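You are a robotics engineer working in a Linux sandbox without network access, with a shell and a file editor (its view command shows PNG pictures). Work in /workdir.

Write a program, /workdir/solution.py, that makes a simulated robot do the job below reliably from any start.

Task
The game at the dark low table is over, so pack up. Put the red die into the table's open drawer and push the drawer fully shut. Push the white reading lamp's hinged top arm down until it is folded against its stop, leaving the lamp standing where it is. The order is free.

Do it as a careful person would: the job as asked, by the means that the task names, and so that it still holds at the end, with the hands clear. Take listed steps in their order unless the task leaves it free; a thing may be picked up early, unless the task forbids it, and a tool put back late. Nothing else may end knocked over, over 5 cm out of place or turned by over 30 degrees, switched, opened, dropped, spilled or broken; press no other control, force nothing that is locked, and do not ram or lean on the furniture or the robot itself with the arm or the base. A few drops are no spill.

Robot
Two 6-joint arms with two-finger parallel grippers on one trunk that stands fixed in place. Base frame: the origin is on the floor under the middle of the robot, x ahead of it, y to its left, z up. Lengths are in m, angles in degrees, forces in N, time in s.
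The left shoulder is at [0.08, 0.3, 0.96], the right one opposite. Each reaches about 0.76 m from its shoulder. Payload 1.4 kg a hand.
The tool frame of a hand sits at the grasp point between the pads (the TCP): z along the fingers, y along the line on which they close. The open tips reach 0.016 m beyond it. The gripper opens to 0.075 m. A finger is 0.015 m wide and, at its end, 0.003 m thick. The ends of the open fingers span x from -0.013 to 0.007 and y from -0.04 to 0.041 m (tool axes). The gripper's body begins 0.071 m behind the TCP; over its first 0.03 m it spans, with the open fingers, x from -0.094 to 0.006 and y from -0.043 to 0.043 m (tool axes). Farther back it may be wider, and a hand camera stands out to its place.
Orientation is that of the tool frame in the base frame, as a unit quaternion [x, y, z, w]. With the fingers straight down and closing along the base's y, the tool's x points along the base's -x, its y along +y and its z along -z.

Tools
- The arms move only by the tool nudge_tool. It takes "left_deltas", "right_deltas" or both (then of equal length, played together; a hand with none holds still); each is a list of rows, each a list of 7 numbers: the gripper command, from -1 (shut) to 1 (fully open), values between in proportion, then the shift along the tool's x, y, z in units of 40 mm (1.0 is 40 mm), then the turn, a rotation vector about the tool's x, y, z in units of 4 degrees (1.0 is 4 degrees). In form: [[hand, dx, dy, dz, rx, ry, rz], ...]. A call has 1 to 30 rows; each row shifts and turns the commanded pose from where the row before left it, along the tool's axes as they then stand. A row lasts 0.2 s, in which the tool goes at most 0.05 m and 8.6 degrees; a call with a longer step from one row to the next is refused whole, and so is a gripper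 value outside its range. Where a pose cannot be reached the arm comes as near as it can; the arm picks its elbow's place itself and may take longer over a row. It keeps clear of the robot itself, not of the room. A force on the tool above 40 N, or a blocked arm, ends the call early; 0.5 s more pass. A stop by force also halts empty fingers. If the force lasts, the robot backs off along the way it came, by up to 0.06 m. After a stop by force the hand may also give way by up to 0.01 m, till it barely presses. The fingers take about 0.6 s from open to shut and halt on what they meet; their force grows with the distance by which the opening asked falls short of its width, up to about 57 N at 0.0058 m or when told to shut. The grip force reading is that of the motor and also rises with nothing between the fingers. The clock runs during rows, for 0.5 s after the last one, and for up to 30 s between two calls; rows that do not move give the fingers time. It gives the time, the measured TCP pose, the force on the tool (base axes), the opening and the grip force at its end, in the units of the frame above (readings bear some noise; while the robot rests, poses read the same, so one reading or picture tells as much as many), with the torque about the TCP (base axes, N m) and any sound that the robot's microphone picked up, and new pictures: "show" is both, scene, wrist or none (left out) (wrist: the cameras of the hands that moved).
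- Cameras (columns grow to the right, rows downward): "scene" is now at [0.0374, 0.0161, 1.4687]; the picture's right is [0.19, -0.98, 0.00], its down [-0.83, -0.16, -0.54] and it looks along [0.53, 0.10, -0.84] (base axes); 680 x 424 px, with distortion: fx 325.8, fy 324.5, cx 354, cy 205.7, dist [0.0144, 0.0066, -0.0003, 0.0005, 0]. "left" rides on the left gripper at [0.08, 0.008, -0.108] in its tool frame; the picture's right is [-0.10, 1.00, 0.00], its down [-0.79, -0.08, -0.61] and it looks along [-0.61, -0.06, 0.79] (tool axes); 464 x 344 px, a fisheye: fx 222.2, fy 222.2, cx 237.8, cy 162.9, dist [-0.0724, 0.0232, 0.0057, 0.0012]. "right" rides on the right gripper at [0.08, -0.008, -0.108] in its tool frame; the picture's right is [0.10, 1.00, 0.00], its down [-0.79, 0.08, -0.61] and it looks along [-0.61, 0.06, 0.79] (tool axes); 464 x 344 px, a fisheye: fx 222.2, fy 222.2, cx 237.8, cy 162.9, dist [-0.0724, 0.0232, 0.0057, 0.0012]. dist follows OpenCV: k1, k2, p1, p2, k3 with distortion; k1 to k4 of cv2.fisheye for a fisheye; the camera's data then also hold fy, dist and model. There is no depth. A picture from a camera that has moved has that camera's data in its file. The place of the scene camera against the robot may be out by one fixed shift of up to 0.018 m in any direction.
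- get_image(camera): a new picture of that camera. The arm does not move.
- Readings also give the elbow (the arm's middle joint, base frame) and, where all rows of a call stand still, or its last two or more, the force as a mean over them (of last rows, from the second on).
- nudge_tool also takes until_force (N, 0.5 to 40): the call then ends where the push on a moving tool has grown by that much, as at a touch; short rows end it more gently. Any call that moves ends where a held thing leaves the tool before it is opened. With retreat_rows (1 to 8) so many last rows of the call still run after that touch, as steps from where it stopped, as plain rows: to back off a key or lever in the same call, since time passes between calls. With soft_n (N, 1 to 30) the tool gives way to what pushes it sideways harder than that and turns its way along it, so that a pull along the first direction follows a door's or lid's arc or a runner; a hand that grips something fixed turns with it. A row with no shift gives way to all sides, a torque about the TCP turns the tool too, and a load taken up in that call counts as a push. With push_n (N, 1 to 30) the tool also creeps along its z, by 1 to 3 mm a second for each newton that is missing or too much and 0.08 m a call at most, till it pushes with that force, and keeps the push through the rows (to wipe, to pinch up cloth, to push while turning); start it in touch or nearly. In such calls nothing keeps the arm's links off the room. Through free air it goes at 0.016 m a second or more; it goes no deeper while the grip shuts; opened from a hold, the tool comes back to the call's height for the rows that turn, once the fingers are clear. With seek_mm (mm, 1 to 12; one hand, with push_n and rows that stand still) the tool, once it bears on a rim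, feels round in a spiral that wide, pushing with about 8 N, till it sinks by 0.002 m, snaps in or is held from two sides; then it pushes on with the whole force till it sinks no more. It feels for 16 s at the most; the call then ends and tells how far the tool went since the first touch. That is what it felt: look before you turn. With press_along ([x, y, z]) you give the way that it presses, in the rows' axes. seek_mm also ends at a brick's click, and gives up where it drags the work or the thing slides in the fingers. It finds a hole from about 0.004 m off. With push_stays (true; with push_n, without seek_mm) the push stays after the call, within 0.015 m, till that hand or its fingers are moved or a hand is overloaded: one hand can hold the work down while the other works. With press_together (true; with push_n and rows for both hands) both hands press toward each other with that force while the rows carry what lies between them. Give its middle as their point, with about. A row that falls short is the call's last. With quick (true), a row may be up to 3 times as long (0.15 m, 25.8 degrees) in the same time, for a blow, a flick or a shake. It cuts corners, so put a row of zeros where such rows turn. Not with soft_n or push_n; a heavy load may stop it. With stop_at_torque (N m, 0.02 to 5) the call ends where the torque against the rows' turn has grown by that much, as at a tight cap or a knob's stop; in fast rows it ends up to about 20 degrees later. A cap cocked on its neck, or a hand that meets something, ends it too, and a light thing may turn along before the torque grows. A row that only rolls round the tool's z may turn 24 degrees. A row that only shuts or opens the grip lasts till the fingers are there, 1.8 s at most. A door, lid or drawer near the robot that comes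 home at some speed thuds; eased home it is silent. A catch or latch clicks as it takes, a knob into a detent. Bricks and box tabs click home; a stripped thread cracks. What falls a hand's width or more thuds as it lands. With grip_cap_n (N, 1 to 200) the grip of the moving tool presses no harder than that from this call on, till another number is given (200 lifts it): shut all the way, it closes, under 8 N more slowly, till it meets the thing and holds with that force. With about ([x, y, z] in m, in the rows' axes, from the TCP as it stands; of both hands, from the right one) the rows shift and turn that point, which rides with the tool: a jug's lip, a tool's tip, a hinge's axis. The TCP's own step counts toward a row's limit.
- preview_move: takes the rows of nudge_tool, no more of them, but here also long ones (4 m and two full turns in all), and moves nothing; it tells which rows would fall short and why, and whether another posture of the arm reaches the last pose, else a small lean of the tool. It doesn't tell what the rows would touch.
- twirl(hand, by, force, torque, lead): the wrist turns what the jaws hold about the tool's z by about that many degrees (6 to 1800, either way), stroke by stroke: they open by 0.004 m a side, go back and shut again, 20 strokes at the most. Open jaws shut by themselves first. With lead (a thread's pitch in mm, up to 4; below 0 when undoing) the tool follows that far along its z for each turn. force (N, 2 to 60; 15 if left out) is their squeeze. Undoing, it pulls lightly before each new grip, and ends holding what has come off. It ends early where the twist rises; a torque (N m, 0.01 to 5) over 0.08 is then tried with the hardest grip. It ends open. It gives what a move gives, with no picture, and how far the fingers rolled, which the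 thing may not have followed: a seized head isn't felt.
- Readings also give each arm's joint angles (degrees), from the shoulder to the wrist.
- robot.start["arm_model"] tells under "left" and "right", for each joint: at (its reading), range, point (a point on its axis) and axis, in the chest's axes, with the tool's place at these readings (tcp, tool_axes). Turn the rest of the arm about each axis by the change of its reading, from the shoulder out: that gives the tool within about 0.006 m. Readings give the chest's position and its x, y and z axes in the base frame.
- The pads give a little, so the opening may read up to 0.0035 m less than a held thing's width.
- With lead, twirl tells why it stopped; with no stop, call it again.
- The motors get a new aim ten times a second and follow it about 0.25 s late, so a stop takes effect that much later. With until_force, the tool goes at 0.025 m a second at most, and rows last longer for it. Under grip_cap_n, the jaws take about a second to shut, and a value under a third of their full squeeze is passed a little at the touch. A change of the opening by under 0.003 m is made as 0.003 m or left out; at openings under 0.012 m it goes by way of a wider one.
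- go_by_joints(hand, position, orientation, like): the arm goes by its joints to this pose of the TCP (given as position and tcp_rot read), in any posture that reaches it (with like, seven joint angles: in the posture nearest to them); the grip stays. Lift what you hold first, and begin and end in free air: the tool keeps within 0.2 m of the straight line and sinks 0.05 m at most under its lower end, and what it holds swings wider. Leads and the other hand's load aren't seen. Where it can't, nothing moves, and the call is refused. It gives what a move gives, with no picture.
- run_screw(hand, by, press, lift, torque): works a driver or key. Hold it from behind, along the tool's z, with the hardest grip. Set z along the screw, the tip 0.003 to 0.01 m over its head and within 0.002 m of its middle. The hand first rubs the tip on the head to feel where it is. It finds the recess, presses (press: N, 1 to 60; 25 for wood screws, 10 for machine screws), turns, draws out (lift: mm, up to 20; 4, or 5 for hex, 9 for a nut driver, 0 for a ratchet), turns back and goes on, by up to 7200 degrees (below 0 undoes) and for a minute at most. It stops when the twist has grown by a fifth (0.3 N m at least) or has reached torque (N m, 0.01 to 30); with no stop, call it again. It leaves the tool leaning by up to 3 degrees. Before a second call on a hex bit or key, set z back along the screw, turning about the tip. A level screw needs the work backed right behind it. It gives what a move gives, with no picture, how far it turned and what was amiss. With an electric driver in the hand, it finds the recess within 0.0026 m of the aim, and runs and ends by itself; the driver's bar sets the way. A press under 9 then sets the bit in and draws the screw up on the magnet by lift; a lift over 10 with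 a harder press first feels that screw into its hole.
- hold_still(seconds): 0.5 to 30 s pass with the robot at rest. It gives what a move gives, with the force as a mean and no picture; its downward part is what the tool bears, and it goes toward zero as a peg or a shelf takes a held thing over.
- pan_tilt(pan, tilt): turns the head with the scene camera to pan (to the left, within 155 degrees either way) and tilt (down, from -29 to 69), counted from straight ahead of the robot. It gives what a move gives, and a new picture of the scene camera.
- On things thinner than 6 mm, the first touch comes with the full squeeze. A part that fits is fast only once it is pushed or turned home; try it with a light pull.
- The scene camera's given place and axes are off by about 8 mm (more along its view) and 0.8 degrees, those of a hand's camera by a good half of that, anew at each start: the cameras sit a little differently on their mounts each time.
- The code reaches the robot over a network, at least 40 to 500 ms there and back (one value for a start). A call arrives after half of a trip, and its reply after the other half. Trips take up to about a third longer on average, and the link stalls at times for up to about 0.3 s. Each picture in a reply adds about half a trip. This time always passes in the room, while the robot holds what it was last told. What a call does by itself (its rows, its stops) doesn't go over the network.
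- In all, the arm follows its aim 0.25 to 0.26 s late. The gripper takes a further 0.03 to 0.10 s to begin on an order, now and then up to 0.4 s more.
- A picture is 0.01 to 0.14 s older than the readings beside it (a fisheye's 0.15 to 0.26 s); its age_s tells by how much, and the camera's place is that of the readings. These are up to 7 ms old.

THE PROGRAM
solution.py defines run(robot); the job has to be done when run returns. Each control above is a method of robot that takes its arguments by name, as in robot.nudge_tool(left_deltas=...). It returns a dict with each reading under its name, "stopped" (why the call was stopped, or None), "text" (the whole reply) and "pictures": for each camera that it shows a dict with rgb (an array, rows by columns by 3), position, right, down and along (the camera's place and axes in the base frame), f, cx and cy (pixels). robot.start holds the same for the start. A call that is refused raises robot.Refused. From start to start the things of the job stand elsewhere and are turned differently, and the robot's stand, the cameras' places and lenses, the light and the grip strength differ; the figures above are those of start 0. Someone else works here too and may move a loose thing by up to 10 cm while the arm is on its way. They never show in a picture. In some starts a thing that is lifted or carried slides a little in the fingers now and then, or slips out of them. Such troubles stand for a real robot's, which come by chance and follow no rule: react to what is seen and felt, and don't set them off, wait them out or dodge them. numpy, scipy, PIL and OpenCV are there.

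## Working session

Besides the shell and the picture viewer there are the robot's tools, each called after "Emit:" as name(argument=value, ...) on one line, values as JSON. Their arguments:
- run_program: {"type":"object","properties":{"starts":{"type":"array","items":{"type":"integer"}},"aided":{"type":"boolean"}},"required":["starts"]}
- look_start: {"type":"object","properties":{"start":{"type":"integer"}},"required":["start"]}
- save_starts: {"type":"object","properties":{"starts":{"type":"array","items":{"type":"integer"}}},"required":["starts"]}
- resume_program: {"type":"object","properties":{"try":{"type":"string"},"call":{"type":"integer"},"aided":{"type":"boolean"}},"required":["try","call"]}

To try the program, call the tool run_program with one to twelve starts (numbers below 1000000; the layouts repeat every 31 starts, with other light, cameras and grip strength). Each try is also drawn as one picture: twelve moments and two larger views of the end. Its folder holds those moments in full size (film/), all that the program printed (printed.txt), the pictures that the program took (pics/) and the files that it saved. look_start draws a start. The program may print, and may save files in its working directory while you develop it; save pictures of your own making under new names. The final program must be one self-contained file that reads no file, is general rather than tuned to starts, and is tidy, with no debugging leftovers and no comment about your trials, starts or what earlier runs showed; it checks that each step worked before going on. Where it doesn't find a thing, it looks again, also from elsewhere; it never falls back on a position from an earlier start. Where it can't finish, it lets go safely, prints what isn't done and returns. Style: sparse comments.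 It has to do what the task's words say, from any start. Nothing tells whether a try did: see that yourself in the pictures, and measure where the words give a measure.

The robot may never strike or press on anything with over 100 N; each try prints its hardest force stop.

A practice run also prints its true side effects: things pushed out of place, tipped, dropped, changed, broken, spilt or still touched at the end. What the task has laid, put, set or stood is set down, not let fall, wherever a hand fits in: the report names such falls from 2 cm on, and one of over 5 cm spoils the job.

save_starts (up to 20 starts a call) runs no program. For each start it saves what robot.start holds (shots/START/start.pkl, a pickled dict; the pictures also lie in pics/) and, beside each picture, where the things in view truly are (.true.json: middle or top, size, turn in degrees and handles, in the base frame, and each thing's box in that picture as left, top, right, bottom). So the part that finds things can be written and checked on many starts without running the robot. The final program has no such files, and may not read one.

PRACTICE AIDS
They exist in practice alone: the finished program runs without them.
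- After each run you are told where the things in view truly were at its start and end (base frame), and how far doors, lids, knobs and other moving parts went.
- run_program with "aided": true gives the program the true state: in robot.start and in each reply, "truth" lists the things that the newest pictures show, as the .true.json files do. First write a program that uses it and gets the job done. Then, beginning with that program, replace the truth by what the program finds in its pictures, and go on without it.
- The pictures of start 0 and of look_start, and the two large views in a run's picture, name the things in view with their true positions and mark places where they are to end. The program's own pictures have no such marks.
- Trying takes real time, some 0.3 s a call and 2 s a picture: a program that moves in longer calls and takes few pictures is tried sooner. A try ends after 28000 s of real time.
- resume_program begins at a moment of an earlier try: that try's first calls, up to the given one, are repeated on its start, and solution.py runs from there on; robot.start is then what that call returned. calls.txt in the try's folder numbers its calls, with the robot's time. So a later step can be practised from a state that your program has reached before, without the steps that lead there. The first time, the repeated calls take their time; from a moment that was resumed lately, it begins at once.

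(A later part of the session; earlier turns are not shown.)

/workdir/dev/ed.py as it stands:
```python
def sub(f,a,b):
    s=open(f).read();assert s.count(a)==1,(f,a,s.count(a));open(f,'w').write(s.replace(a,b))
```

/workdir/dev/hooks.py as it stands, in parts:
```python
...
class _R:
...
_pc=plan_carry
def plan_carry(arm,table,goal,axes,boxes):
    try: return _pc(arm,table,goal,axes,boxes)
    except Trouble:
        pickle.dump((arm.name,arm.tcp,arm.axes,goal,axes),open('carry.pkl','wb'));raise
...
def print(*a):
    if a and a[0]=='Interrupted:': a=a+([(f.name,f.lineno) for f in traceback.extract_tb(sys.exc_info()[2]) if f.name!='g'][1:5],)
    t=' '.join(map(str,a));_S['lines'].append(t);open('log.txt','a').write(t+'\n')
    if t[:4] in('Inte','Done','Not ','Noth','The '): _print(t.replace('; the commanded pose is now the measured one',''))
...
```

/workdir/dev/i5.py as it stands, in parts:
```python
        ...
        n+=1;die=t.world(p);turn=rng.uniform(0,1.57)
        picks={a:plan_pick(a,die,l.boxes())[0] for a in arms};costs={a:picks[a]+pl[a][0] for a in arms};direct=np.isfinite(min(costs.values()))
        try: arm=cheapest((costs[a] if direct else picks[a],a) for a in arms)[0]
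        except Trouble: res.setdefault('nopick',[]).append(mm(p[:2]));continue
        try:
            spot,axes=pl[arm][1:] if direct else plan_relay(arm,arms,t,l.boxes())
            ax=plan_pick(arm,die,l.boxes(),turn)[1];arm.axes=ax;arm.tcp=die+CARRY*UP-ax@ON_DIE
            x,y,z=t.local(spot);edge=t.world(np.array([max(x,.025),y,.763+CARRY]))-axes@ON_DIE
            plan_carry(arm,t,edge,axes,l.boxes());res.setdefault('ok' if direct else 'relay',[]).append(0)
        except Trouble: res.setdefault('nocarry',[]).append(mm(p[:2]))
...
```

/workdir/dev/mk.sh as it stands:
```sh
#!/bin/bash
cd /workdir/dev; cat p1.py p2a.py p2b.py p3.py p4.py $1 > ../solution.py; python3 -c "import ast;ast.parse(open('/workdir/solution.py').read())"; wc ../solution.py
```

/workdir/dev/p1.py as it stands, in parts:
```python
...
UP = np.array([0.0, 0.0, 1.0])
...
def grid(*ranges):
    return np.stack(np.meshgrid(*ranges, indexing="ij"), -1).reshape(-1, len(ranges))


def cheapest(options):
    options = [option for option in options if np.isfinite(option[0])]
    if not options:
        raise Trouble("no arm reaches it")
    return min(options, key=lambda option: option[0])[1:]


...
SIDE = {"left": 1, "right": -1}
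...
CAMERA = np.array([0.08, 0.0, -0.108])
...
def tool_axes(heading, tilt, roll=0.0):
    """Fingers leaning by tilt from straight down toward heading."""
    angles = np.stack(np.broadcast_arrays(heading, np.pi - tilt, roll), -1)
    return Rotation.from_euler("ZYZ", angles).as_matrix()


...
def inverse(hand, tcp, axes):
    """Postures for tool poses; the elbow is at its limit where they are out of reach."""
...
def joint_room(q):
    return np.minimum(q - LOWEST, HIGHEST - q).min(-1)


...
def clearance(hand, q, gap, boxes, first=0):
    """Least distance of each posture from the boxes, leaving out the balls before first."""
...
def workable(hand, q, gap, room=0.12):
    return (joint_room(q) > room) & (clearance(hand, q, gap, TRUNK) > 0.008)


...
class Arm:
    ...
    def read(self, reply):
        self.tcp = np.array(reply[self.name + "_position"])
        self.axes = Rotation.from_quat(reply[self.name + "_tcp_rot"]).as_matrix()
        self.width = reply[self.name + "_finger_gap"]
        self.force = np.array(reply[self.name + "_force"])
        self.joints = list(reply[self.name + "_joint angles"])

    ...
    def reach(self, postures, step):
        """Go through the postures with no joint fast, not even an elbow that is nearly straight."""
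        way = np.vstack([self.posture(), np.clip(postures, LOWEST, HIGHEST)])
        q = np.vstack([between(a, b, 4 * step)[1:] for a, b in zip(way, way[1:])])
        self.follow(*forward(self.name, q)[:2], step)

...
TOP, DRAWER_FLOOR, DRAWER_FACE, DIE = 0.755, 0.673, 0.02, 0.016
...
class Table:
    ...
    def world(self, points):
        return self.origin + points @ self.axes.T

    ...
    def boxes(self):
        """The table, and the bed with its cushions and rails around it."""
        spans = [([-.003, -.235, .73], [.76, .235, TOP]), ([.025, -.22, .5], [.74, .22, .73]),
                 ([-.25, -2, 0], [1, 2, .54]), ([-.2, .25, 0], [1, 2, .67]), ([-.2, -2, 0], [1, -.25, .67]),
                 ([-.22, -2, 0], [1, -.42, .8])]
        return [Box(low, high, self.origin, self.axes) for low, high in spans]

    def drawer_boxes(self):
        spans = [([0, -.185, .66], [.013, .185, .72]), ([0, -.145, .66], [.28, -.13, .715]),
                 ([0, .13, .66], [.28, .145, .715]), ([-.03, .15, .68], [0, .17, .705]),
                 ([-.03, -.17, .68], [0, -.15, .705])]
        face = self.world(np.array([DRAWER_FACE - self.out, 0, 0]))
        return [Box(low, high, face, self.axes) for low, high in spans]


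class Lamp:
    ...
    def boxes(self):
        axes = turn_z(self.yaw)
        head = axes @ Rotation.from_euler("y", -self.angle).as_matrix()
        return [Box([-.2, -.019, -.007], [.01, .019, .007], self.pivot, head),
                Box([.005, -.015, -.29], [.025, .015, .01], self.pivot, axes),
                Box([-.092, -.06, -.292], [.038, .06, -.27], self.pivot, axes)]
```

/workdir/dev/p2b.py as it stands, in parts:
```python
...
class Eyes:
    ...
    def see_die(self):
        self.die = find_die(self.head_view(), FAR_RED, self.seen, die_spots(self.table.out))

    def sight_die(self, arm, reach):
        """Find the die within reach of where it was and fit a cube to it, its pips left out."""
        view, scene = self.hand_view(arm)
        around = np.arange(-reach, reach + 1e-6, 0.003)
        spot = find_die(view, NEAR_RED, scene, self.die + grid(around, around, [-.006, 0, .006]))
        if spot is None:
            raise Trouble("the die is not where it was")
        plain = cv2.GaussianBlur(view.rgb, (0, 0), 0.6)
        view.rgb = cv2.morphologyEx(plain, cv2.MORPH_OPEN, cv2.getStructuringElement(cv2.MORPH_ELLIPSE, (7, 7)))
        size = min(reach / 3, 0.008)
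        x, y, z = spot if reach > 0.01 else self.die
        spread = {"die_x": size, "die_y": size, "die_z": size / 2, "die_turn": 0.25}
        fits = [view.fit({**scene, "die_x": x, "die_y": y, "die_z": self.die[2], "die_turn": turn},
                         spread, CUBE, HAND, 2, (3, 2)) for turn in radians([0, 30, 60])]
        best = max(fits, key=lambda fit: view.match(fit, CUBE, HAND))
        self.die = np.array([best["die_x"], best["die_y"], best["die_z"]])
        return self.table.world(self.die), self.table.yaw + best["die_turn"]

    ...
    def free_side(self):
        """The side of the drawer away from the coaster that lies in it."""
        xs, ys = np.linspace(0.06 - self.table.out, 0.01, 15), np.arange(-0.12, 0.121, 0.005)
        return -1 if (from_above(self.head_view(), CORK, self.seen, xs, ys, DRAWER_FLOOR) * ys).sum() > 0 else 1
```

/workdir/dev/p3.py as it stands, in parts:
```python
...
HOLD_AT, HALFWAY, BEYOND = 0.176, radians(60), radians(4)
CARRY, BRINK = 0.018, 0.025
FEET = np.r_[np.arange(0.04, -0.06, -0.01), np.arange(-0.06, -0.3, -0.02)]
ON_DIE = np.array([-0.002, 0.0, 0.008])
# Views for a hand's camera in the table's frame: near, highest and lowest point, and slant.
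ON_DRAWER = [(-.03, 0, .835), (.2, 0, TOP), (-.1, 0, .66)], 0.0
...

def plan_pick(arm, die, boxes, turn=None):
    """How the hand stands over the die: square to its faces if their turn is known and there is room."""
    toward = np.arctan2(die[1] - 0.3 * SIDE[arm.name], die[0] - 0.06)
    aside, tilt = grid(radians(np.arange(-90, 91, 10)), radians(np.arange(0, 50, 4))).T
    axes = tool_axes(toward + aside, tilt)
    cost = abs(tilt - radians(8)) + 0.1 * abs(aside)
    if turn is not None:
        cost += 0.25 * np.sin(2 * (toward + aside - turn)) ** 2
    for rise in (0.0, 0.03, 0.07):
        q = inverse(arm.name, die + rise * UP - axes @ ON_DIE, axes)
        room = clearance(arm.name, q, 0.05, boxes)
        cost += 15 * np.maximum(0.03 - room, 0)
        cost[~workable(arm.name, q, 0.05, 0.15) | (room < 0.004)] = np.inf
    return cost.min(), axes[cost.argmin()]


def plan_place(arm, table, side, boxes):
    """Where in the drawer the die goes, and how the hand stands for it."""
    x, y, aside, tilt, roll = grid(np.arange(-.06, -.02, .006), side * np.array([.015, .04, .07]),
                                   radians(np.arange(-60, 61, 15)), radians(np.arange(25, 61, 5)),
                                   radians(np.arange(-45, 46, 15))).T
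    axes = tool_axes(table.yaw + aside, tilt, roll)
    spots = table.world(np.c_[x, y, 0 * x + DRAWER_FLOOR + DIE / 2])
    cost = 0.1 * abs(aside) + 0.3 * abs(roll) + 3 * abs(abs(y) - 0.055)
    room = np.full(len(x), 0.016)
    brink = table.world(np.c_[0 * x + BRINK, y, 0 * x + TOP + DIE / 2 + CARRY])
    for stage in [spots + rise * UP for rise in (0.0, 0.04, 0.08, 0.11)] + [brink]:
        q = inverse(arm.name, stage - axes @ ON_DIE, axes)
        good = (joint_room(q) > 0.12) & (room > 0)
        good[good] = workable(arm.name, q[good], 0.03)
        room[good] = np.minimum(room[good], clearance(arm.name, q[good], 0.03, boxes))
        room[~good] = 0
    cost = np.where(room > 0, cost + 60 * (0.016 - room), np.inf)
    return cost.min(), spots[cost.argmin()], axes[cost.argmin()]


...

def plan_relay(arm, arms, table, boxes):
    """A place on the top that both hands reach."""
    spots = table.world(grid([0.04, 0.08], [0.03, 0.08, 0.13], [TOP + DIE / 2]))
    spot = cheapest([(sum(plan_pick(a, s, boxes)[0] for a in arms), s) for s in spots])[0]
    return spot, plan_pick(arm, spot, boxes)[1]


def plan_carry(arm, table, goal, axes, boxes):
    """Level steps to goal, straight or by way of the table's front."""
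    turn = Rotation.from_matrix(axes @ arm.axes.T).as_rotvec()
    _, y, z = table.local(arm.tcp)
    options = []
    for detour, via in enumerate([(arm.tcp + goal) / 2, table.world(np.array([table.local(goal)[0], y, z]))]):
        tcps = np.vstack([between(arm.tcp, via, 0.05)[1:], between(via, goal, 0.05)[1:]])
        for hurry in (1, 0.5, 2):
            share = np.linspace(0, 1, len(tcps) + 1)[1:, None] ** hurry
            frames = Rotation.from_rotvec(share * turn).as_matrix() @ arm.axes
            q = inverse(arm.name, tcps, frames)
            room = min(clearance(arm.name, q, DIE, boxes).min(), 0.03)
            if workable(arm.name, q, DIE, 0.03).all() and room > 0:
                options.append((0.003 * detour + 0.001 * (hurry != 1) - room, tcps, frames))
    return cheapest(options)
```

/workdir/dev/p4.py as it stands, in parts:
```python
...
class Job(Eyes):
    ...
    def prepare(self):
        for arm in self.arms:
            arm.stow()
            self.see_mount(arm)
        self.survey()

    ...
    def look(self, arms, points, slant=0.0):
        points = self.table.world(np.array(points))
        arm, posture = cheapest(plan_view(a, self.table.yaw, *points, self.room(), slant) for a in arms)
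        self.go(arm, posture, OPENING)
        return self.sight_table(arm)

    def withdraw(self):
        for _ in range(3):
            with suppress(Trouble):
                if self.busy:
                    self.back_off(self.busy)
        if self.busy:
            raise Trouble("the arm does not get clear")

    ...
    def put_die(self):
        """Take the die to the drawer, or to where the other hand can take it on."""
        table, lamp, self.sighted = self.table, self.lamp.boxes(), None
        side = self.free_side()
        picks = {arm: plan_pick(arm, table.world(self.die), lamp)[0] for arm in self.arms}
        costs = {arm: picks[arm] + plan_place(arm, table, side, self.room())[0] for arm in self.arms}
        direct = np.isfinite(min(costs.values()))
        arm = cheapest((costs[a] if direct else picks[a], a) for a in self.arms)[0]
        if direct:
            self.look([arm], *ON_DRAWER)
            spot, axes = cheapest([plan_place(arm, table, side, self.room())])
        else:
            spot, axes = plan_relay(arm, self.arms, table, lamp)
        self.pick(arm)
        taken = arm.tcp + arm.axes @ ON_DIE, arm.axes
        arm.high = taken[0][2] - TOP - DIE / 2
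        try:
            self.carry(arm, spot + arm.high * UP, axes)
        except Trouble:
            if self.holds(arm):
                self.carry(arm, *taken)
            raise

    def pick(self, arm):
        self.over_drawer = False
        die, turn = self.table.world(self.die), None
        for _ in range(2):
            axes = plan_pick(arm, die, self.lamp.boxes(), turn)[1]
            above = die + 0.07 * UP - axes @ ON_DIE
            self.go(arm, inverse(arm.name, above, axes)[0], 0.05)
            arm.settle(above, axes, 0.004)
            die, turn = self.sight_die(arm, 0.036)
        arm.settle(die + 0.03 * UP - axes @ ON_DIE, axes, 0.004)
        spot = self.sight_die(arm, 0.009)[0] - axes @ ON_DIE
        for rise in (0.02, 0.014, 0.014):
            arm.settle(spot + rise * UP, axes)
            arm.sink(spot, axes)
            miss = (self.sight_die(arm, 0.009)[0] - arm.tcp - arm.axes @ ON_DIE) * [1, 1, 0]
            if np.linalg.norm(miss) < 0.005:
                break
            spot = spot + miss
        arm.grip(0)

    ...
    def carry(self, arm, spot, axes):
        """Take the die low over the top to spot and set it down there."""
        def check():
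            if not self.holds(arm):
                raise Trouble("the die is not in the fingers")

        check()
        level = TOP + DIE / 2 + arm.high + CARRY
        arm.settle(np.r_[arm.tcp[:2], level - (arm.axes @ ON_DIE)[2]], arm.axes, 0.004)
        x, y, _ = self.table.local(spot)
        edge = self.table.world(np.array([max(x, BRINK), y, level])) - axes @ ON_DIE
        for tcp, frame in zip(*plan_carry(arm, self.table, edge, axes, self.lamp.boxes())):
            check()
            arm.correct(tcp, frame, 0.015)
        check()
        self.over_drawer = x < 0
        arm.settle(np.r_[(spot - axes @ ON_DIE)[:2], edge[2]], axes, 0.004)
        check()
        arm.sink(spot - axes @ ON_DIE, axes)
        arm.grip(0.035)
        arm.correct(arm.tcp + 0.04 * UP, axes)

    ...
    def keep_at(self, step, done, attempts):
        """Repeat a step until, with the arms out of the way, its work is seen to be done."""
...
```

```bash
cd /workdir/dev; python3 - <<'E'
from ed import sub
s=open('p3.py').read()
a=s.index('def plan_pick');b=s.index('def plan_place')
s=s[:a]+'''def plan_pick(arm, die, table, lamp, turn=None):
    """How the hand stands over the die: square to its faces if their turn is known, and flat only for lack of reach."""
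    toward = np.arctan2(die[1] - 0.3 * SIDE[arm.name], die[0] - 0.06)
    aside, tilt = grid(radians(np.arange(-90, 91, 10)), radians(np.r_[0:48:4, 48:73:2])).T
    axes = tool_axes(toward + aside, tilt)
    cost = abs(tilt - radians(8)) + 0.1 * abs(aside)
    if turn is not None:
        cost += 0.25 * np.sin(2 * (toward + aside - turn)) ** 2
    for rise in (0.0, 0.03, 0.07):
        q = inverse(arm.name, die + rise * UP - axes @ ON_DIE, axes)
        beside = clearance(arm.name, q, 0.05, lamp.boxes())
        under = clearance(arm.name, q, 0.05, table.boxes() + table.drawer_boxes(), 6)
        cost += 15 * np.maximum(0.03 - beside, 0) + 15 * np.maximum(0.012 - under, 0)
        cost += STRAINED * ((joint_room(q) < 0.15) | (tilt > radians(49)))
        cost[~workable(arm.name, q, 0.05, 0.07) | (np.minimum(beside, under) < 0.003)] = np.inf
    return cost.min(), axes[cost.argmin()]


'''+s[b:]
open('p3.py','w').write(s)
sub('p3.py','CARRY, BRINK = 0.018, 0.025\n','CARRY, BRINK = 0.018, 0.025\nRELAYED, STRAINED = 5, 10  # What a change of hands and a posture near the limits cost.\n')
sub('p3.py','def plan_relay(arm, arms, table, boxes):','def plan_relay(arm, arms, table, lamp):')
sub('p3.py','sum(plan_pick(a, s, boxes)[0]','sum(plan_pick(a, s, table, lamp)[0]')
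sub('p3.py','plan_pick(arm, spot, boxes)[1]','plan_pick(arm, spot, table, lamp)[1]')
sub('p3.py','def plan_carry(arm, table, goal, axes, boxes):','def plan_carry(arm, goal, axes, table, lamp):')
sub('p3.py','''            room = min(clearance(arm.name, q, DIE, boxes).min(), 0.03)
''','''            under = clearance(arm.name, q, DIE, table.boxes() + table.drawer_boxes(), 6)
            room = min(clearance(arm.name, q, DIE, lamp.boxes()).min(), 2 * under.min(), 0.03)
''')
sub('p4.py','''        table, lamp, self.sighted = self.table, self.lamp.boxes(), None
        side = self.free_side()
        picks = {arm: plan_pick(arm, table.world(self.die), lamp)[0] for arm in self.arms}
        costs = {arm: picks[arm] + plan_place(arm, table, side, self.room())[0] for arm in self.arms}
        direct = np.isfinite(min(costs.values()))
        arm = cheapest((costs[a] if direct else picks[a], a) for a in self.arms)[0]
        if direct:
''','''        table, lamp, self.sighted = self.table, self.lamp, None
        die, side = table.world(self.die), self.free_side()
        placing = {arm: min(plan_place(arm, table, side, self.room())[0], RELAYED) for arm in self.arms}
        arm = cheapest((plan_pick(a, die, table, lamp)[0] + placing[a], a) for a in self.arms)[0]
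        if placing[arm] < RELAYED:
''')
sub('p4.py','plan_pick(arm, die, self.lamp.boxes(), turn)','plan_pick(arm, die, self.table, self.lamp, turn)')
sub('p4.py','plan_carry(arm, self.table, edge, axes, self.lamp.boxes())','plan_carry(arm, edge, axes, self.table, self.lamp)')
sub('p2b.py','''its pips left out."""
''','''its pips left out."""
        if (arm.tcp + arm.axes @ CAMERA)[2] < TOP + arm.high + DIE:  # From so low the top hides it.
            return self.table.world(self.die), None
''')
sub('hooks.py','''def plan_carry(arm,table,goal,axes,boxes):
    try: return _pc(arm,table,goal,axes,boxes)''','''def plan_carry(arm,goal,axes,table,lamp):
    try: return _pc(arm,goal,axes,table,lamp)''')
s=open('i5.py').read()
s=s.replace("picks={a:plan_pick(a,die,l.boxes())[0] for a in arms};costs={a:picks[a]+pl[a][0] for a in arms};direct=np.isfinite(min(costs.values()))","picks={a:plan_pick(a,die,t,l)[0] for a in arms}")
s=s.replace("cheapest((costs[a] if direct else picks[a],a) for a in arms)[0]","cheapest((picks[a]+min(pl[a][0],RELAYED),a) for a in arms)[0];direct=pl[arm][0]<RELAYED")
s=s.replace("plan_relay(arm,arms,t,l.boxes())","plan_relay(arm,arms,t,l)").replace("plan_pick(arm,die,l.boxes(),turn)","plan_pick(arm,die,t,l,turn)").replace("plan_carry(arm,t,edge,axes,l.boxes())","plan_carry(arm,edge,axes,t,l)")
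s=s.replace("'ok' if direct else 'relay'","('ok' if direct else 'relay')+'S'*int(picks[arm]>10)")
open('i5.py','w').write(s)
E
time python3 i5.py
```

```text
6 [579, -157] -45 [88, 84] {'nopick': [[124, 123], [174, 87], [150, 139], [117, 149], [140, 132], [142, 152], [112, 141]]}
14 [579, -157] -45 [30, 123] {'nopick': [[89, 192], [122, 105], [119, 143]]}
17 [508, -16] -45 [39, 166] {'nopick': [[127, 210], [127, 170], [135, 184]]}
22 [582, -199] 45 [134, 81] {'nopick': [[194, 33]]}
27 [508, -228] -45 [163, 16] {'nopick': [[229, -13], [224, -25]]}
28 [437, -87] -45 [136, 164] {'nopick': [[202, 224], [167, 212]]}
{'ok': 662, 'relay': 38, 'okS': 26, 'nopick': 18}
real	3m57.150s
user	3m52.902s
sys	0m2.039s
```

```bash
cd /workdir/dev; cat > hooks_e.py <<'E'

import os
def run(robot):
    j=Job(_R(robot));j.prepare();j.keep_at(j.fold_lamp,j.lamp_folded,6)
    SP=[(.095,.150),(.049,.17),(.068,.175),(.029,.159),(.03,.195),(.082,.128),(.124,.13),(.114,.182),(.108,.207),(.09,.21)]
    k=int(abs(robot.start['left_force'][0]*10+robot.start['right_force'][1]*70+robot.start['left_force'][2]*130))%len(SP)
    for t in range(3*PUT):
        try:
            j.withdraw();j.see_die();opts=[]
            for d in range(len(SP)):
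                sp=np.r_[SP[(k+d)%len(SP)],TOP+DIE/2];c={a:plan_pick(a,j.table.world(sp),j.table,j.lamp)[0] for a in j.arms}
                if min(c.values())>10: opts+=[(100*d+plan_pick(a,j.table.world(j.die),j.table,j.lamp)[0]+c[a],a,sp) for a in j.arms]
            arm,sp=cheapest(opts);j.look([arm],*ON_DRAWER);j.pick(arm);arm.high=(arm.tcp+arm.axes@ON_DIE)[2]-TOP-DIE/2
            ax=plan_pick(arm,j.table.world(sp),j.table,j.lamp)[1]
            j.carry(arm,j.table.world(sp)+arm.high*UP,ax);print('The test put it at',sp,'tilt %.0f'%np.degrees(np.arccos(-ax[2,2])));break
        except Trouble as e: print('Interrupted:','test',e)
    if BLIND:
        def blind(): j.die=None
        j.see_die=blind
    inside=j.keep_at(j.put_die,j.die_inside,7);print('Done' if inside else 'Not done',j.die)
BLIND=0;PUT=1
E
./mk.sh "hooks.py hooks_e.py"
```

```text
 1346  7901 68194 ../solution.py
```

Emit:
run_program(starts=[6,14,17,37,45,48])

```text
start 6: the program ran to its end; ended at 329 s after 239 calls; force stops 0; side effects: none; picture: runs/047_start6/film.png
truly, at the start (base frame, m): dice middle [0.7, -0.16, 0.763], turned -48.0 degrees; inside of the low table drawer top [0.621, -0.199, 0.673], turned -135.0 degrees; low table drawer middle [0.598, -0.176, 0.683], slid to 0.12 (shut 0.0, open 0.22); reading lamp head middle [0.578, -0.298, 1.047], turned to -0.0 degrees (shut -86.0, open 0.0); reading lamp middle [0.62, -0.34, 0.905], turned -135.0 degrees; coaster middle [0.628, -0.122, 0.676], turned -135.0 degrees
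truly, at the end (base frame, m): dice middle [0.526, -0.16, 0.681], turned -43.0 degrees; low table drawer middle [0.598, -0.176, 0.683], slid to 0.1198 (shut 0.0, open 0.22); reading lamp head middle [0.634, -0.357, 0.962], turned to -85.9 degrees (shut -86.0, open 0.0)
truly, parts that move: low table drawer slides from 0 (shut) to 220 (open) mm: 120 at the start, 119.8 to 120 on the way, 119.8 at the end; reading lamp head turns from -86 (shut) to 0 (open) degrees: -0 at the start, -86 to -0 on the way, -85.9 at the end; reading lamp key slides from 0 (shut) to 1 (open) mm: -0 at the start, -0 to -0 on the way, -0 at the end
Interrupted: test something is in the way [('carry', 1148), ('sink', 267)]
The test put it at [0.029 0.159 0.763] tilt 50
Done [-0.03349498 -0.036       0.681     ]

start 14: the program ran to its end; ended at 343 s after 222 calls; force stops 0; side effects: none; picture: runs/047_start14/film.png
truly, at the start (base frame, m): dice middle [0.687, -0.092, 0.763], turned -17.0 degrees; inside of the low table drawer top [0.621, -0.199, 0.673], turned -135.0 degrees; low table drawer middle [0.598, -0.176, 0.683], slid to 0.12 (shut 0.0, open 0.22); reading lamp head middle [0.578, -0.298, 1.047], turned to -0.0 degrees (shut -86.0, open 0.0); reading lamp key middle [0.617, -0.291, 0.776], slid to -0.0 (shut 0.0, open 0.001); reading lamp middle [0.62, -0.34, 0.905], turned -135.0 degrees; coaster middle [0.628, -0.122, 0.676], turned -135.0 degrees
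truly, at the end (base frame, m): dice middle [0.503, -0.184, 0.681], turned -35.0 degrees; low table drawer middle [0.598, -0.176, 0.683], slid to 0.1198 (shut 0.0, open 0.22); reading lamp head middle [0.634, -0.355, 0.962], turned to -86.0 degrees (shut -86.0, open 0.0)
truly, parts that move: low table drawer slides from 0 (shut) to 220 (open) mm: 120 at the start, 119.8 to 120 on the way, 119.8 at the end; reading lamp head turns from -86 (shut) to 0 (open) degrees: -0 at the start, -86 to -0 on the way, -86 at the end; reading lamp key slides from 0 (shut) to 1 (open) mm: -0 at the start, -0 to -0 on the way, -0 at the end
The test put it at [0.095 0.15  0.763] tilt 66
Interrupted: stopped in row 2 (right hand): the arm was blocked (hand on something outside) [('put_die', 1097), ('pick', 1120), ('sink', 261), ('_correct', 1276)]
Done [-0.03331004 -0.068       0.681     ]

start 17: the program ran to its end; ended at 284 s after 212 calls; force stops 0; side effects: none; picture: runs/047_start17/film.png
truly, at the start (base frame, m): dice middle [0.653, 0.074, 0.763], turned -60.0 degrees; inside of the low table drawer top [0.55, -0.058, 0.673], turned -135.0 degrees; low table drawer middle [0.527, -0.035, 0.683], slid to 0.12 (shut 0.0, open 0.22); reading lamp head middle [0.507, -0.156, 1.047], turned to -0.0 degrees (shut -86.0, open 0.0); reading lamp middle [0.549, -0.198, 0.905], turned -135.0 degrees; reading lamp key middle [0.547, -0.15, 0.776], slid to -0.0 (shut 0.0, open 0.001); coaster middle [0.557, 0.02, 0.676], turned -135.0 degrees; bolster middle [0.535, -0.52, 0.582]; low table middle [0.775, -0.283, 0.632], turned -135.0 degrees
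truly, at the end (base frame, m): dice middle [0.464, -0.033, 0.681], turned -47.0 degrees; low table drawer middle [0.527, -0.035, 0.683], slid to 0.12 (shut 0.0, open 0.22); reading lamp head middle [0.563, -0.212, 0.962], turned to -86.0 degrees (shut -86.0, open 0.0)
truly, parts that move: low table drawer slides from 0 (shut) to 220 (open) mm: 120 at the start, 120 to 120 on the way, 120 at the end; reading lamp head turns from -86 (shut) to 0 (open) degrees: -0 at the start, -86 to -0 on the way, -86 at the end; reading lamp key slides from 0 (shut) to 1 (open) mm: -0 at the start, -0 to -0 on the way, -0 at the end
The test put it at [0.09  0.21  0.763] tilt 52
Done [-0.01839086 -0.04        0.681     ]

start 37: the program ran to its end; ended at 283 s after 199 calls; force stops 0; side effects: none; picture: runs/047_start37/film.png
truly, at the start (base frame, m): dice middle [0.7, -0.16, 0.763], turned -48.0 degrees; inside of the low table drawer top [0.621, -0.199, 0.673], turned -135.0 degrees; low table drawer middle [0.598, -0.176, 0.683], slid to 0.12 (shut 0.0, open 0.22); reading lamp head middle [0.578, -0.298, 1.047], turned to -0.0 degrees (shut -86.0, open 0.0); reading lamp key middle [0.617, -0.291, 0.776], slid to -0.0 (shut 0.0, open 0.001); reading lamp middle [0.62, -0.34, 0.905], turned -135.0 degrees; coaster middle [0.628, -0.122, 0.676], turned -135.0 degrees
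truly, at the end (base frame, m): dice middle [0.538, -0.171, 0.681], turned -133.0 degrees; low table drawer middle [0.598, -0.176, 0.683], slid to 0.12 (shut 0.0, open 0.22); reading lamp head middle [0.635, -0.357, 0.962], turned to -86.0 degrees (shut -86.0, open 0.0)
truly, parts that move: low table drawer slides from 0 (shut) to 220 (open) mm: 120 at the start, 120 to 120 on the way, 120 at the end; reading lamp head turns from -86 (shut) to 0 (open) degrees: -0 at the start, -86 to -0 on the way, -86 at the end; reading lamp key slides from 0 (shut) to 1 (open) mm: -0 at the start, -0 to -0 on the way, -0 at the end
The test put it at [0.029 0.159 0.763] tilt 50
Done [-0.0176153 -0.036      0.681    ]

start 45: the program ran to its end; ended at 221 s after 154 calls; force stops 0; side effects: none; picture: runs/047_start45/film.png
truly, at the start (base frame, m): dice middle [0.687, -0.092, 0.763], turned -17.0 degrees; inside of the low table drawer top [0.621, -0.199, 0.673], turned -135.0 degrees; low table drawer middle [0.598, -0.176, 0.683], slid to 0.12 (shut 0.0, open 0.22); reading lamp head middle [0.578, -0.298, 1.047], turned to -0.0 degrees (shut -86.0, open 0.0); reading lamp key middle [0.617, -0.291, 0.776], slid to -0.0 (shut 0.0, open 0.001); reading lamp middle [0.62, -0.34, 0.905], turned -135.0 degrees; coaster middle [0.628, -0.122, 0.676], turned -135.0 degrees
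truly, at the end (base frame, m): dice middle [0.76, -0.12, 0.763], turned -15.0 degrees; low table drawer middle [0.598, -0.176, 0.683], slid to 0.12 (shut 0.0, open 0.22); reading lamp head middle [0.635, -0.355, 0.962], turned to -86.0 degrees (shut -86.0, open 0.0)
truly, parts that move: low table drawer slides from 0 (shut) to 220 (open) mm: 120 at the start, 120 to 120 on the way, 120 at the end; reading lamp head turns from -86 (shut) to 0 (open) degrees: -0 at the start, -86 to -0 on the way, -86 at the end; reading lamp key slides from 0 (shut) to 1 (open) mm: -0 at the start, -0 to -0 on the way, -0 at the end
The test put it at [0.095 0.15  0.763] tilt 66
Interrupted: no arm reaches it [('put_die', 1091), ('cheapest', 34)]
Interrupted: no arm reaches it [('put_die', 1091), ('cheapest', 34)]
Interrupted: no arm reaches it [('put_die', 1091), ('cheapest', 34)]
Interrupted: no arm reaches it [('put_die', 1091), ('cheapest', 34)]
Interrupted: no arm reaches it [('put_die', 1091), ('cheapest', 34)]
Interrupted: no arm reaches it [('put_die', 1091), ('cheapest', 34)]
Interrupted: no arm reaches it [('put_die', 1091), ('cheapest', 34)]
Not done [0.105 0.16  0.763]

start 48: the program ran to its end; ended at 266 s after 201 calls; force stops 0; side effects: none; picture: runs/047_start48/film.png
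truly, at the start (base frame, m): dice middle [0.653, 0.074, 0.763], turned -60.0 degrees; inside of the low table drawer top [0.55, -0.058, 0.673], turned -135.0 degrees; low table drawer middle [0.527, -0.035, 0.683], slid to 0.12 (shut 0.0, open 0.22); reading lamp head middle [0.507, -0.156, 1.047], turned to -0.0 degrees (shut -86.0, open 0.0); reading lamp middle [0.549, -0.198, 0.905], turned -135.0 degrees; reading lamp key middle [0.547, -0.15, 0.776], slid to -0.0 (shut 0.0, open 0.001); coaster middle [0.557, 0.02, 0.676], turned -135.0 degrees; bolster middle [0.535, -0.52, 0.582]; low table middle [0.775, -0.283, 0.632], turned -135.0 degrees
truly, at the end (base frame, m): dice middle [0.458, -0.028, 0.681], turned -45.0 degrees; inside of the low table drawer top [0.55, -0.058, 0.673], turned -135.0 degrees; low table drawer middle [0.527, -0.035, 0.683], slid to 0.12 (shut 0.0, open 0.22); reading lamp head middle [0.563, -0.212, 0.962], turned to -86.0 degrees (shut -86.0, open 0.0)
truly, parts that move: low table drawer slides from 0 (shut) to 220 (open) mm: 120 at the start, 120 to 120 on the way, 120 at the end; reading lamp head turns from -86 (shut) to 0 (open) degrees: -0 at the start, -86 to -0 on the way, -86 at the end; reading lamp key slides from 0 (shut) to 1 (open) mm: -0 at the start, -0 to -0 on the way, -0 at the end
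The test put it at [0.124 0.13  0.763] tilt 52
Done [-0.0265303 -0.04       0.681    ]
```

```bash
cd /workdir/runs; grep -vE '^\[\[' 047_start14/log.txt | sed -n '14,60p' | cut -c1-200; echo; grep -n sink 047_start14/trace.txt | cut -c1-260 | sed -n '6,34p'
```

```text
die [32, 131, 760]  ('tcp', [-2, 1, 32])
die [36, 129, 761]  ('tcp', [-3, 4, 5])
 grip right 15
The test put it at [0.095 0.15  0.763] tilt 66
die [100, 148, 763]  
table [577, -161] out 119  home False
die [97, 152, 761]  ('tcp', [4, -3, 75])
die [97, 155, 760]  ('tcp', [0, -2, 73])
die [97, 155, 760]  ('tcp', [-1, -1, 28])
 stop: lag before 69 asked 80 step 11 dq [-0.0, -5.0, -1.0, 8.0, 1.0, -1.0] rot 12 F [ 1.7  0.7 -0.3]
Interrupted: stopped in row 2 (right hand): the arm was blocked (hand on something outside); the commanded pose is now the measured one [('put_die', 1097), ('pick', 1120), ('sink', 261), ('_correct', 
die [95, 148, 763]  
table [577, -160] out 119  home False
die [97, 150, 761]  ('tcp', [-1, -2, 69])
die [92, 151, 762]  ('tcp', [5, -1, 71])
die [92, 151, 762]  ('tcp', [1, 0, 30])
die [92, 151, 762]  ('tcp', [2, 5, 4])
die [92, 151, 762]  ('tcp', [-1, 1, 3])
 grip right 15
die [-33, -68, 681]  
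Done [-0.03331004 -0.068       0.681     ]

20:right sink n14 err [0, 0, -6] rot [-0.6, 1.5, 0.2] q [23.4, 10.7, 21.0, 35.8, -25.4, 25.2] lag [-0.1, -0.9, 0.3, 1.8, 0.2, 0.1] cmd [-0.0, -2.2, -3.5, 2.1, 0.1, -0.1] got [-0.1, -2.0, -4.5, 2.9, 0.0, 0.0] -> [-2, 0, -6] F [4.0, 2.0, 1.0]
30:right sink n15 err [-1, 1, -6] rot [-0.1, -2.0, -0.0] q [21.0, 0.6, 7.0, 24.9, -32.6, 17.7] lag [0.2, 0.6, 0.9, -0.4, -0.2, -0.1] cmd [0.2, 2.4, 7.0, -5.7, -0.4, -0.3] got [0.2, 1.7, 6.8, -5.3, -0.2, -0.3] -> [2, 0, 7] F [12.0, 4.0, -4.0]
31:right sink n15 err [2, 0, -6] rot [0.1, -1.8, -0.1] q [21.2, 2.4, 13.8, 19.6, -32.8, 17.4] lag [0.2, 1.2, 1.1, -0.8, -0.4, -0.1] cmd [0.0, -1.6, -1.3, -1.3, -0.2, -0.2] got [-0.0, 0.0, -0.1, -2.4, -0.0, -0.4] -> [-4, -2, -14] F [7.0, 3.0, -1.0]
41:right sink n20 err [6, 2, -6] rot [0.9, -1.7, -0.1] q [21.3, 0.1, 10.0, 21.1, -33.4, 16.8] lag [-0.0, -2.1, -4.0, 3.6, -0.2, -0.2] cmd [-0.0, -2.8, 0.0, 0.2, 0.0, 0.1] got [-0.1, -2.3, -2.7, -1.7, -0.2, 0.2] -> [0, 1, -4] F [6.0, 2.0, 2.0]
42:right sink n20 err [0, 0, -6] rot [-0.0, 0.4, 0.3] q [21.2, -2.2, 7.3, 19.4, -33.6, 17.1] lag [0.0, -2.7, -1.3, 5.5, 0.0, -0.3] cmd [-0.0, -1.2, 0.0, 0.2, 0.2, -0.0] got [0.1, -0.8, -1.3, 0.7, -0.3, 0.2] -> [0, 0, -4] F [-3.0, -0.0, 6.0]
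43:right sink n20 err [0, 0, -6] rot [0.0, 0.3, 0.6] q [21.3, -3.0, 6.0, 20.1, -33.9, 17.3] lag [-0.0, -3.1, 0.0, 5.0, 0.5, -0.6] cmd [-0.1, -0.6, 0.0, -0.6, 0.3, -0.2] got [-0.1, -0.5, 0.0, -1.7, -0.1, -0.1] -> [-2, 1, -6] F [-3.0, -0.0, 6.0]
44:right sink n20 err [0, 0, -6] rot [-0.3, 1.4, 0.7] q [21.2, -3.4, 6.0, 18.4, -34.0, 17.2] lag [-0.0, -3.3, 0.0, 6.1, 0.9, -0.6] cmd [-0.1, -0.4, 0.0, 0.2, 0.4, -0.1] got [-0.0, 0.3, 0.7, -0.5, 0.4, -0.1] -> [0, -1, -5] F [-3.0, -1.0, 6.0]
55:right sink n25 err [-1, -1, -8] rot [-0.1, 0.5, 0.1] q [21.7, 4.8, 17.6, 16.0, -33.9, 17.2] lag [0.1, -0.8, -0.6, 0.5, -0.2, 0.1] cmd [-0.1, -0.9, -0.1, -0.6, 0.1, -0.0] got [-0.1, -1.1, -0.6, -0.2, 0.2, -0.2] -> [0, 1, 0] F [-13.0, -5.0, 4.0]
56:right sink n25 err [0, 1, -6] rot [0.1, 0.1, -0.0] q [21.6, 3.7, 17.0, 15.8, -33.7, 17.1] lag [0.2, -0.6, -0.1, 0.1, -0.3, 0.3] cmd [0.1, -1.0, -0.8, -0.2, -0.0, 0.1] got [0.1, -0.4, -0.2, -0.4, -0.2, 0.2] -> [0, -1, -4] F [2.0, 0.0, 1.0]
57:right sink n25 err [0, 0, -6] rot [-0.1, 0.4, 0.1] q [21.7, 3.3, 16.8, 15.4, -33.9, 17.3] lag [0.1, -1.2, -0.7, 0.3, -0.1, 0.2] cmd [-0.0, -1.3, -1.4, 0.3, 0.1, 0.0] got [-0.1, -0.9, -0.3, -0.8, 0.2, -0.2] -> [0, 0, 1] F [6.0, 3.0, -0.0]
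58:right sink n25 err [-1, -1, -6] rot [-0.1, 0.5, -0.1] q [21.7, 2.4, 16.5, 14.6, -33.7, 17.1] lag [0.2, -1.6, -1.8, 1.4, -0.2, 0.3] cmd [-0.0, -1.0, -0.8, 0.1, 0.0, 0.0] got [0.0, -1.8, -2.9, 0.2, -0.1, 0.2] -> [-4, -2, -5] F [8.0, 3.0, -1.0]
59:right sink n25 err [0, 0, -6] rot [-0.6, 1.4, 0.1] q [21.7, 0.6, 13.6, 14.8, -33.7, 17.4] lag [0.1, -0.8, 0.3, 1.3, -0.2, 0.1] cmd [0.0, -2.9, -5.0, 2.9, 0.0, -0.0] got [0.0, -3.7, -7.6, 4.0, -0.2, 0.1] -> [-2, 0, -5] F [-5.0, -2.0, 3.0]
65:right sink n25 err [3, 1, -6] rot [0.4, -0.7, -0.1] q [21.7, 6.5, 24.0, 12.4, -33.8, 17.1] lag [0.2, 0.1, 0.2, -0.4, 0.1, -0.1] cmd [-0.0, -2.1, -2.6, 0.2, 0.0, 0.1] got [0.0, -0.8, -1.6, -0.8, 0.1, -0.0] -> [-2, -2, -10] F [4.0, 2.0, 0.0]
66:right sink n25 err [0, 0, -6] rot [-0.2, 0.7, -0.1] q [21.7, 5.6, 22.5, 11.6, -33.7, 17.1] lag [0.1, -1.1, -0.9, 0.6, 0.1, 0.0] cmd [0.0, -1.4, -1.8, 0.8, -0.0, 0.1] got [-0.0, -1.6, -2.6, 1.5, -0.0, 0.4] -> [-1, 0, -1] F [2.0, 1.0, 0.0]
67:right sink n25 err [-3, -2, -6] rot [-0.3, 0.4, 0.1] q [21.7, 4.0, 19.9, 13.1, -33.7, 17.5] lag [0.2, -0.9, -0.0, -0.0, 0.1, -0.3] cmd [-0.0, 0.8, 3.0, -2.0, 0.0, -0.1] got [0.0, 0.2, 2.0, -3.5, 0.0, -0.1] -> [-5, -3, -5] F [9.0, 4.0, -1.0]
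68:right sink n25 err [0, 0, -6] rot [-0.9, 2.0, -0.0] q [21.7, 4.3, 21.8, 9.6, -33.7, 17.4] lag [0.1, -0.3, 1.0, 1.4, 0.1, -0.3] cmd [0.0, -2.1, -3.8, 2.7, -0.0, -0.0] got [0.0, -0.9, -2.3, 2.2, -0.0, -0.0] -> [0, 0, -5] F [-10.0, -4.0, 5.0]
77:right sink n25 err [2, 1, -20] rot [1.6, 2.8, -3.1] q [22.4, 49.7, 85.6, 35.0, -33.7, 59.3] lag [0.1, 0.7, -0.4, 0.6, -0.2, 0.2] cmd [-0.3, -3.8, -2.2, 0.4, 0.8, 1.9] got [-0.2, -2.4, -2.0, 0.8, 0.1, 1.5] -> [-2, 0, -10] F [-6.0, -4.0, 2.0]
78:right sink n25 err [0, 0, -20] rot [1.2, 2.3, -1.7] q [22.3, 47.4, 83.6, 35.8, -33.5, 60.9] lag [-0.1, -0.7, -0.6, 0.2, 0.5, 0.5] cmd [-0.3, -3.3, -1.1, -0.8, 0.8, 1.0] got [-0.4, -3.2, -1.1, -0.5, 0.9, 0.8] -> [1, 1, 0] F [-4.0, -1.0, 1.0]
79:right sink n25 err [-1, 1, -20] rot [0.6, 0.9, -1.0] q [21.9, 44.2, 82.5, 35.3, -32.6, 61.7] lag [-0.0, -0.8, -0.6, -0.0, 0.4, 0.7] cmd [-0.0, -2.9, -0.2, -2.1, 0.3, 0.7] got [0.1, -2.9, -0.4, -1.8, 0.3, 0.8] -> [0, -1, -1] F [-5.0, -3.0, 1.0]
80:right sink n25 err [0, -1, -20] rot [0.3, 0.4, -0.5] q [21.9, 41.3, 82.1, 33.5, -32.3, 62.4] lag [-0.1, -0.8, -0.4, -0.3, 0.3, 0.6] cmd [-0.1, -3.0, -0.1, -2.6, 0.2, 0.2] got [-0.1, -2.8, 0.0, -2.7, 0.2, 0.3] -> [0, 0, 0] F [-3.0, -0.0, 2.0]
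81:right sink n25 err [0, 0, -17] rot [0.0, 0.3, -0.1] q [21.8, 38.5, 82.1, 30.8, -32.1, 62.8] lag [-0.1, -0.9, -0.6, -0.2, 0.3, 0.4] cmd [-0.1, -2.8, -0.5, -2.1, 0.1, 0.0] got [0.0, -2.9, -0.5, -2.4, 0.1, 0.1] -> [0, -1, 1] F [-8.0, -4.0, 4.0]
82:right sink n25 err [0, -1, -6] rot [-0.0, 0.2, -0.1] q [21.9, 35.5, 81.7, 28.5, -32.0, 62.9] lag [-0.2, -0.8, -0.6, 0.1, 0.3, 0.4] cmd [-0.1, -1.0, -0.3, -0.6, 0.0, -0.0] got [-0.1, -1.0, -0.3, -0.4, 0.0, 0.2] -> [0, 0, 0] F [-3.0, -0.0, 3.0]
83:right sink n25 err [0, 0, -6] rot [-0.0, 0.1, 0.1] q [21.8, 34.6, 81.3, 28.0, -32.0, 63.0] lag [-0.2, -0.8, -0.6, -0.1, 0.3, 0.2] cmd [-0.0, -1.0, -0.3, -0.7, 0.0, -0.1] got [-0.0, -0.7, -0.5, -0.1, -0.2, -0.0] -> [0, 1, -2] F [-8.0, -2.0, 4.0]
84:right sink n25 err [0, 1, -6] rot [0.2, 0.0, 0.2] q [21.7, 33.8, 80.8, 28.0, -32.1, 63.0] lag [-0.2, -1.1, -0.4, -0.7, 0.5, 0.1] cmd [0.0, -0.9, -0.1, -0.9, 0.1, -0.0] got [-0.0, -0.2, -0.3, -0.1, 0.0, -0.2] -> [-2, 0, -6] F [-6.0, -2.0, 6.0]
85:right sink n25 err [0, 0, -6] rot [0.1, 0.2, 0.0] q [21.7, 33.6, 80.5, 27.8, -32.1, 62.9] lag [-0.1, -1.7, -0.1, -1.4, 0.6, 0.3] cmd [-0.0, -1.0, -0.3, -0.7, 0.1, -0.0] got [0.1, -0.3, -0.6, 0.4, -0.3, -0.0] -> [-1, 0, -6] F [-5.0, -0.0, 9.0]
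```

```bash
cd /workdir/runs; grep -n sink 047_start6/trace.txt | cut -c1-260 | sed -n '4,14p'; grep -vE '^\[\[' 047_start6/log.txt | sed -n '10,40p' | cut -c1-160
```

```text
22:right sink n14 err [0, 0, -6] rot [-0.2, 0.8, -0.3] q [10.6, 16.5, 29.9, 32.4, 8.4, -8.7] lag [-0.1, -1.2, 0.1, -0.3, -0.0, -0.2] cmd [0.0, -1.1, -1.1, 0.3, -0.2, 0.1] got [0.0, -0.7, -0.9, 0.0, 0.1, 0.0] -> [-1, -1, -4] F [-5.0, 0.0, 3.0]
32:right sink n15 err [1, 1, -6] rot [0.5, -1.4, -0.1] q [19.7, 9.4, 14.9, 35.9, 0.2, -0.1] lag [0.1, 1.2, 0.3, -0.7, -0.4, 0.1] cmd [0.1, 0.2, 2.3, -2.8, -0.1, 0.1] got [-0.0, 1.6, 4.4, -4.1, -0.2, -0.1] -> [-1, 1, -5] F [13.0, 5.0, -2.0]
33:right sink n15 err [0, 0, -6] rot [0.2, -0.0, -0.0] q [19.6, 11.0, 19.3, 31.8, -0.0, -0.2] lag [0.2, -0.2, -1.8, 0.7, -0.3, 0.3] cmd [-0.0, -0.5, 0.3, -0.9, 0.1, 0.1] got [0.0, -0.1, 0.8, -0.9, 0.0, -0.1] -> [1, 0, -1] F [-3.0, -2.0, 0.0]
34:right sink n15 err [0, 1, -6] rot [0.3, -0.1, -0.1] q [19.7, 10.9, 20.2, 30.9, 0.0, -0.3] lag [0.1, -0.6, -2.3, 0.6, -0.2, 0.4] cmd [0.1, -0.7, 0.0, -0.8, -0.0, 0.2] got [0.0, -0.1, -1.4, -0.1, -0.1, 0.1] -> [-5, -1, -15] F [-8.0, -3.0, 2.0]
40:right sink n20 err [0, -1, -8] rot [-0.2, 0.2, 0.2] q [23.3, 6.3, 14.4, 26.2, -20.6, 13.7] lag [0.2, -1.2, -1.3, 0.6, -0.3, 0.1] cmd [-0.1, -1.0, -0.2, -0.8, 0.1, -0.2] got [0.0, -1.3, -0.5, -0.3, 0.0, -0.1] -> [2, -1, 3] F [-11.0, -4.0, 3.0]
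41:right sink n20 err [2, -1, -6] rot [0.1, -0.4, 0.1] q [23.3, 4.9, 13.9, 25.9, -20.6, 13.6] lag [0.0, -0.9, -0.9, 0.1, -0.2, 0.0] cmd [-0.1, -1.6, -1.9, -0.0, 0.1, -0.1] got [-0.0, -1.4, -1.9, -0.4, -0.2, 0.1] -> [-2, -1, -5] F [-9.0, -3.0, 2.0]
42:right sink n20 err [0, 0, -6] rot [-0.3, 0.6, 0.3] q [23.2, 3.5, 12.0, 25.5, -20.7, 13.7] lag [-0.1, -1.1, -0.9, 0.5, 0.1, -0.2] cmd [-0.0, -1.7, -2.3, 0.9, 0.1, -0.1] got [-0.0, -0.8, -0.7, -0.4, 0.1, -0.2] -> [-1, -1, -3] F [-8.0, -3.0, 3.0]
43:right sink n20 err [-3, -2, -6] rot [-0.3, 0.8, 0.2] q [23.2, 2.7, 11.3, 25.0, -20.6, 13.5] lag [-0.1, -2.0, -2.5, 1.8, 0.2, -0.1] cmd [-0.1, 1.2, 3.5, -1.9, 0.2, -0.1] got [-0.1, -0.1, 0.9, -2.7, 0.1, 0.1] -> [-7, -3, -6] F [6.0, 4.0, -0.0]
44:right sink n20 err [0, 0, -6] rot [-1.1, 2.3, 0.2] q [23.2, 2.6, 12.2, 22.4, -20.5, 13.7] lag [-0.1, -0.7, 0.2, 2.5, 0.2, -0.3] cmd [-0.0, -3.2, -6.2, 4.2, 0.1, -0.1] got [-0.0, -1.5, -3.6, 2.6, 0.0, -0.0] -> [0, 1, -6] F [0.0, 1.0, 2.0]
49:right sink n20 err [0, 1, -6] rot [0.0, 2.0, 7.8] q [21.3, 14.0, 26.1, 26.4, -7.7, 5.3] lag [-0.2, 1.3, 0.5, -0.6, 0.3, -0.3] cmd [-0.7, -1.7, -2.6, 1.6, 3.8, -2.6] got [-0.6, -0.4, -2.5, 1.4, 3.7, -2.5] -> [-3, -2, -15] F [-15.0, -5.0, 2.0]
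50:right sink n20 err [0, 0, -6] rot [-0.5, 2.3, 4.0] q [20.6, 13.7, 23.6, 27.8, -4.0, 2.8] lag [-0.2, -0.0, 0.4, -0.4, 0.5, -0.4] cmd [-0.4, -2.2, -3.9, 2.8, 2.0, -1.4] got [-0.6, -1.6, -3.4, 2.2, 2.5, -1.5] -> [-2, 0, -6] F [-11.0, -4.0, 1.0]
die [90, 88, 763]  
table [578, -159] out 119  home False
die [88, 86, 762]  ('tcp', [2, 1, 70])
die [89, 87, 762]  ('tcp', [-3, -1, 69])
die [90, 87, 763]  ('tcp', [-1, 1, 26])
die [90, 89, 761]  ('tcp', [2, 2, 8])
 grip right 15
Interrupted: test something is in the way [('carry', 1148), ('sink', 267)]
die [45, 168, 763]  
table [578, -158] out 119  home False
die [45, 168, 762]  ('tcp', [-1, 1, 73])
die [43, 170, 763]  ('tcp', [1, -3, 64])
die [46, 171, 764]  ('tcp', [-3, 0, 27])
die [46, 171, 764]  ('tcp', [2, 4, 4])
 grip right 15
The test put it at [0.029 0.159 0.763] tilt 50
die [25, 156, 763]  
table [578, -158] out 119  home False
die [24, 156, 762]  ('tcp', [1, 1, 69])
die [24, 156, 762]  ('tcp', [1, 1, 71])
die [26, 158, 763]  ('tcp', [-2, -3, 30])
die [28, 159, 764]  ('tcp', [0, 3, 5])
 grip right 15
die [-33, -36, 681]  
Done [-0.03349498 -0.036       0.681     ]
```

```bash
cd /workdir/dev; sed -i 's/^BLIND=0;PUT=1/BLIND=1;PUT=0/' hooks_e.py; ./mk.sh "hooks.py hooks_e.py"
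```

```text
 1346  7901 68194 ../solution.py
```

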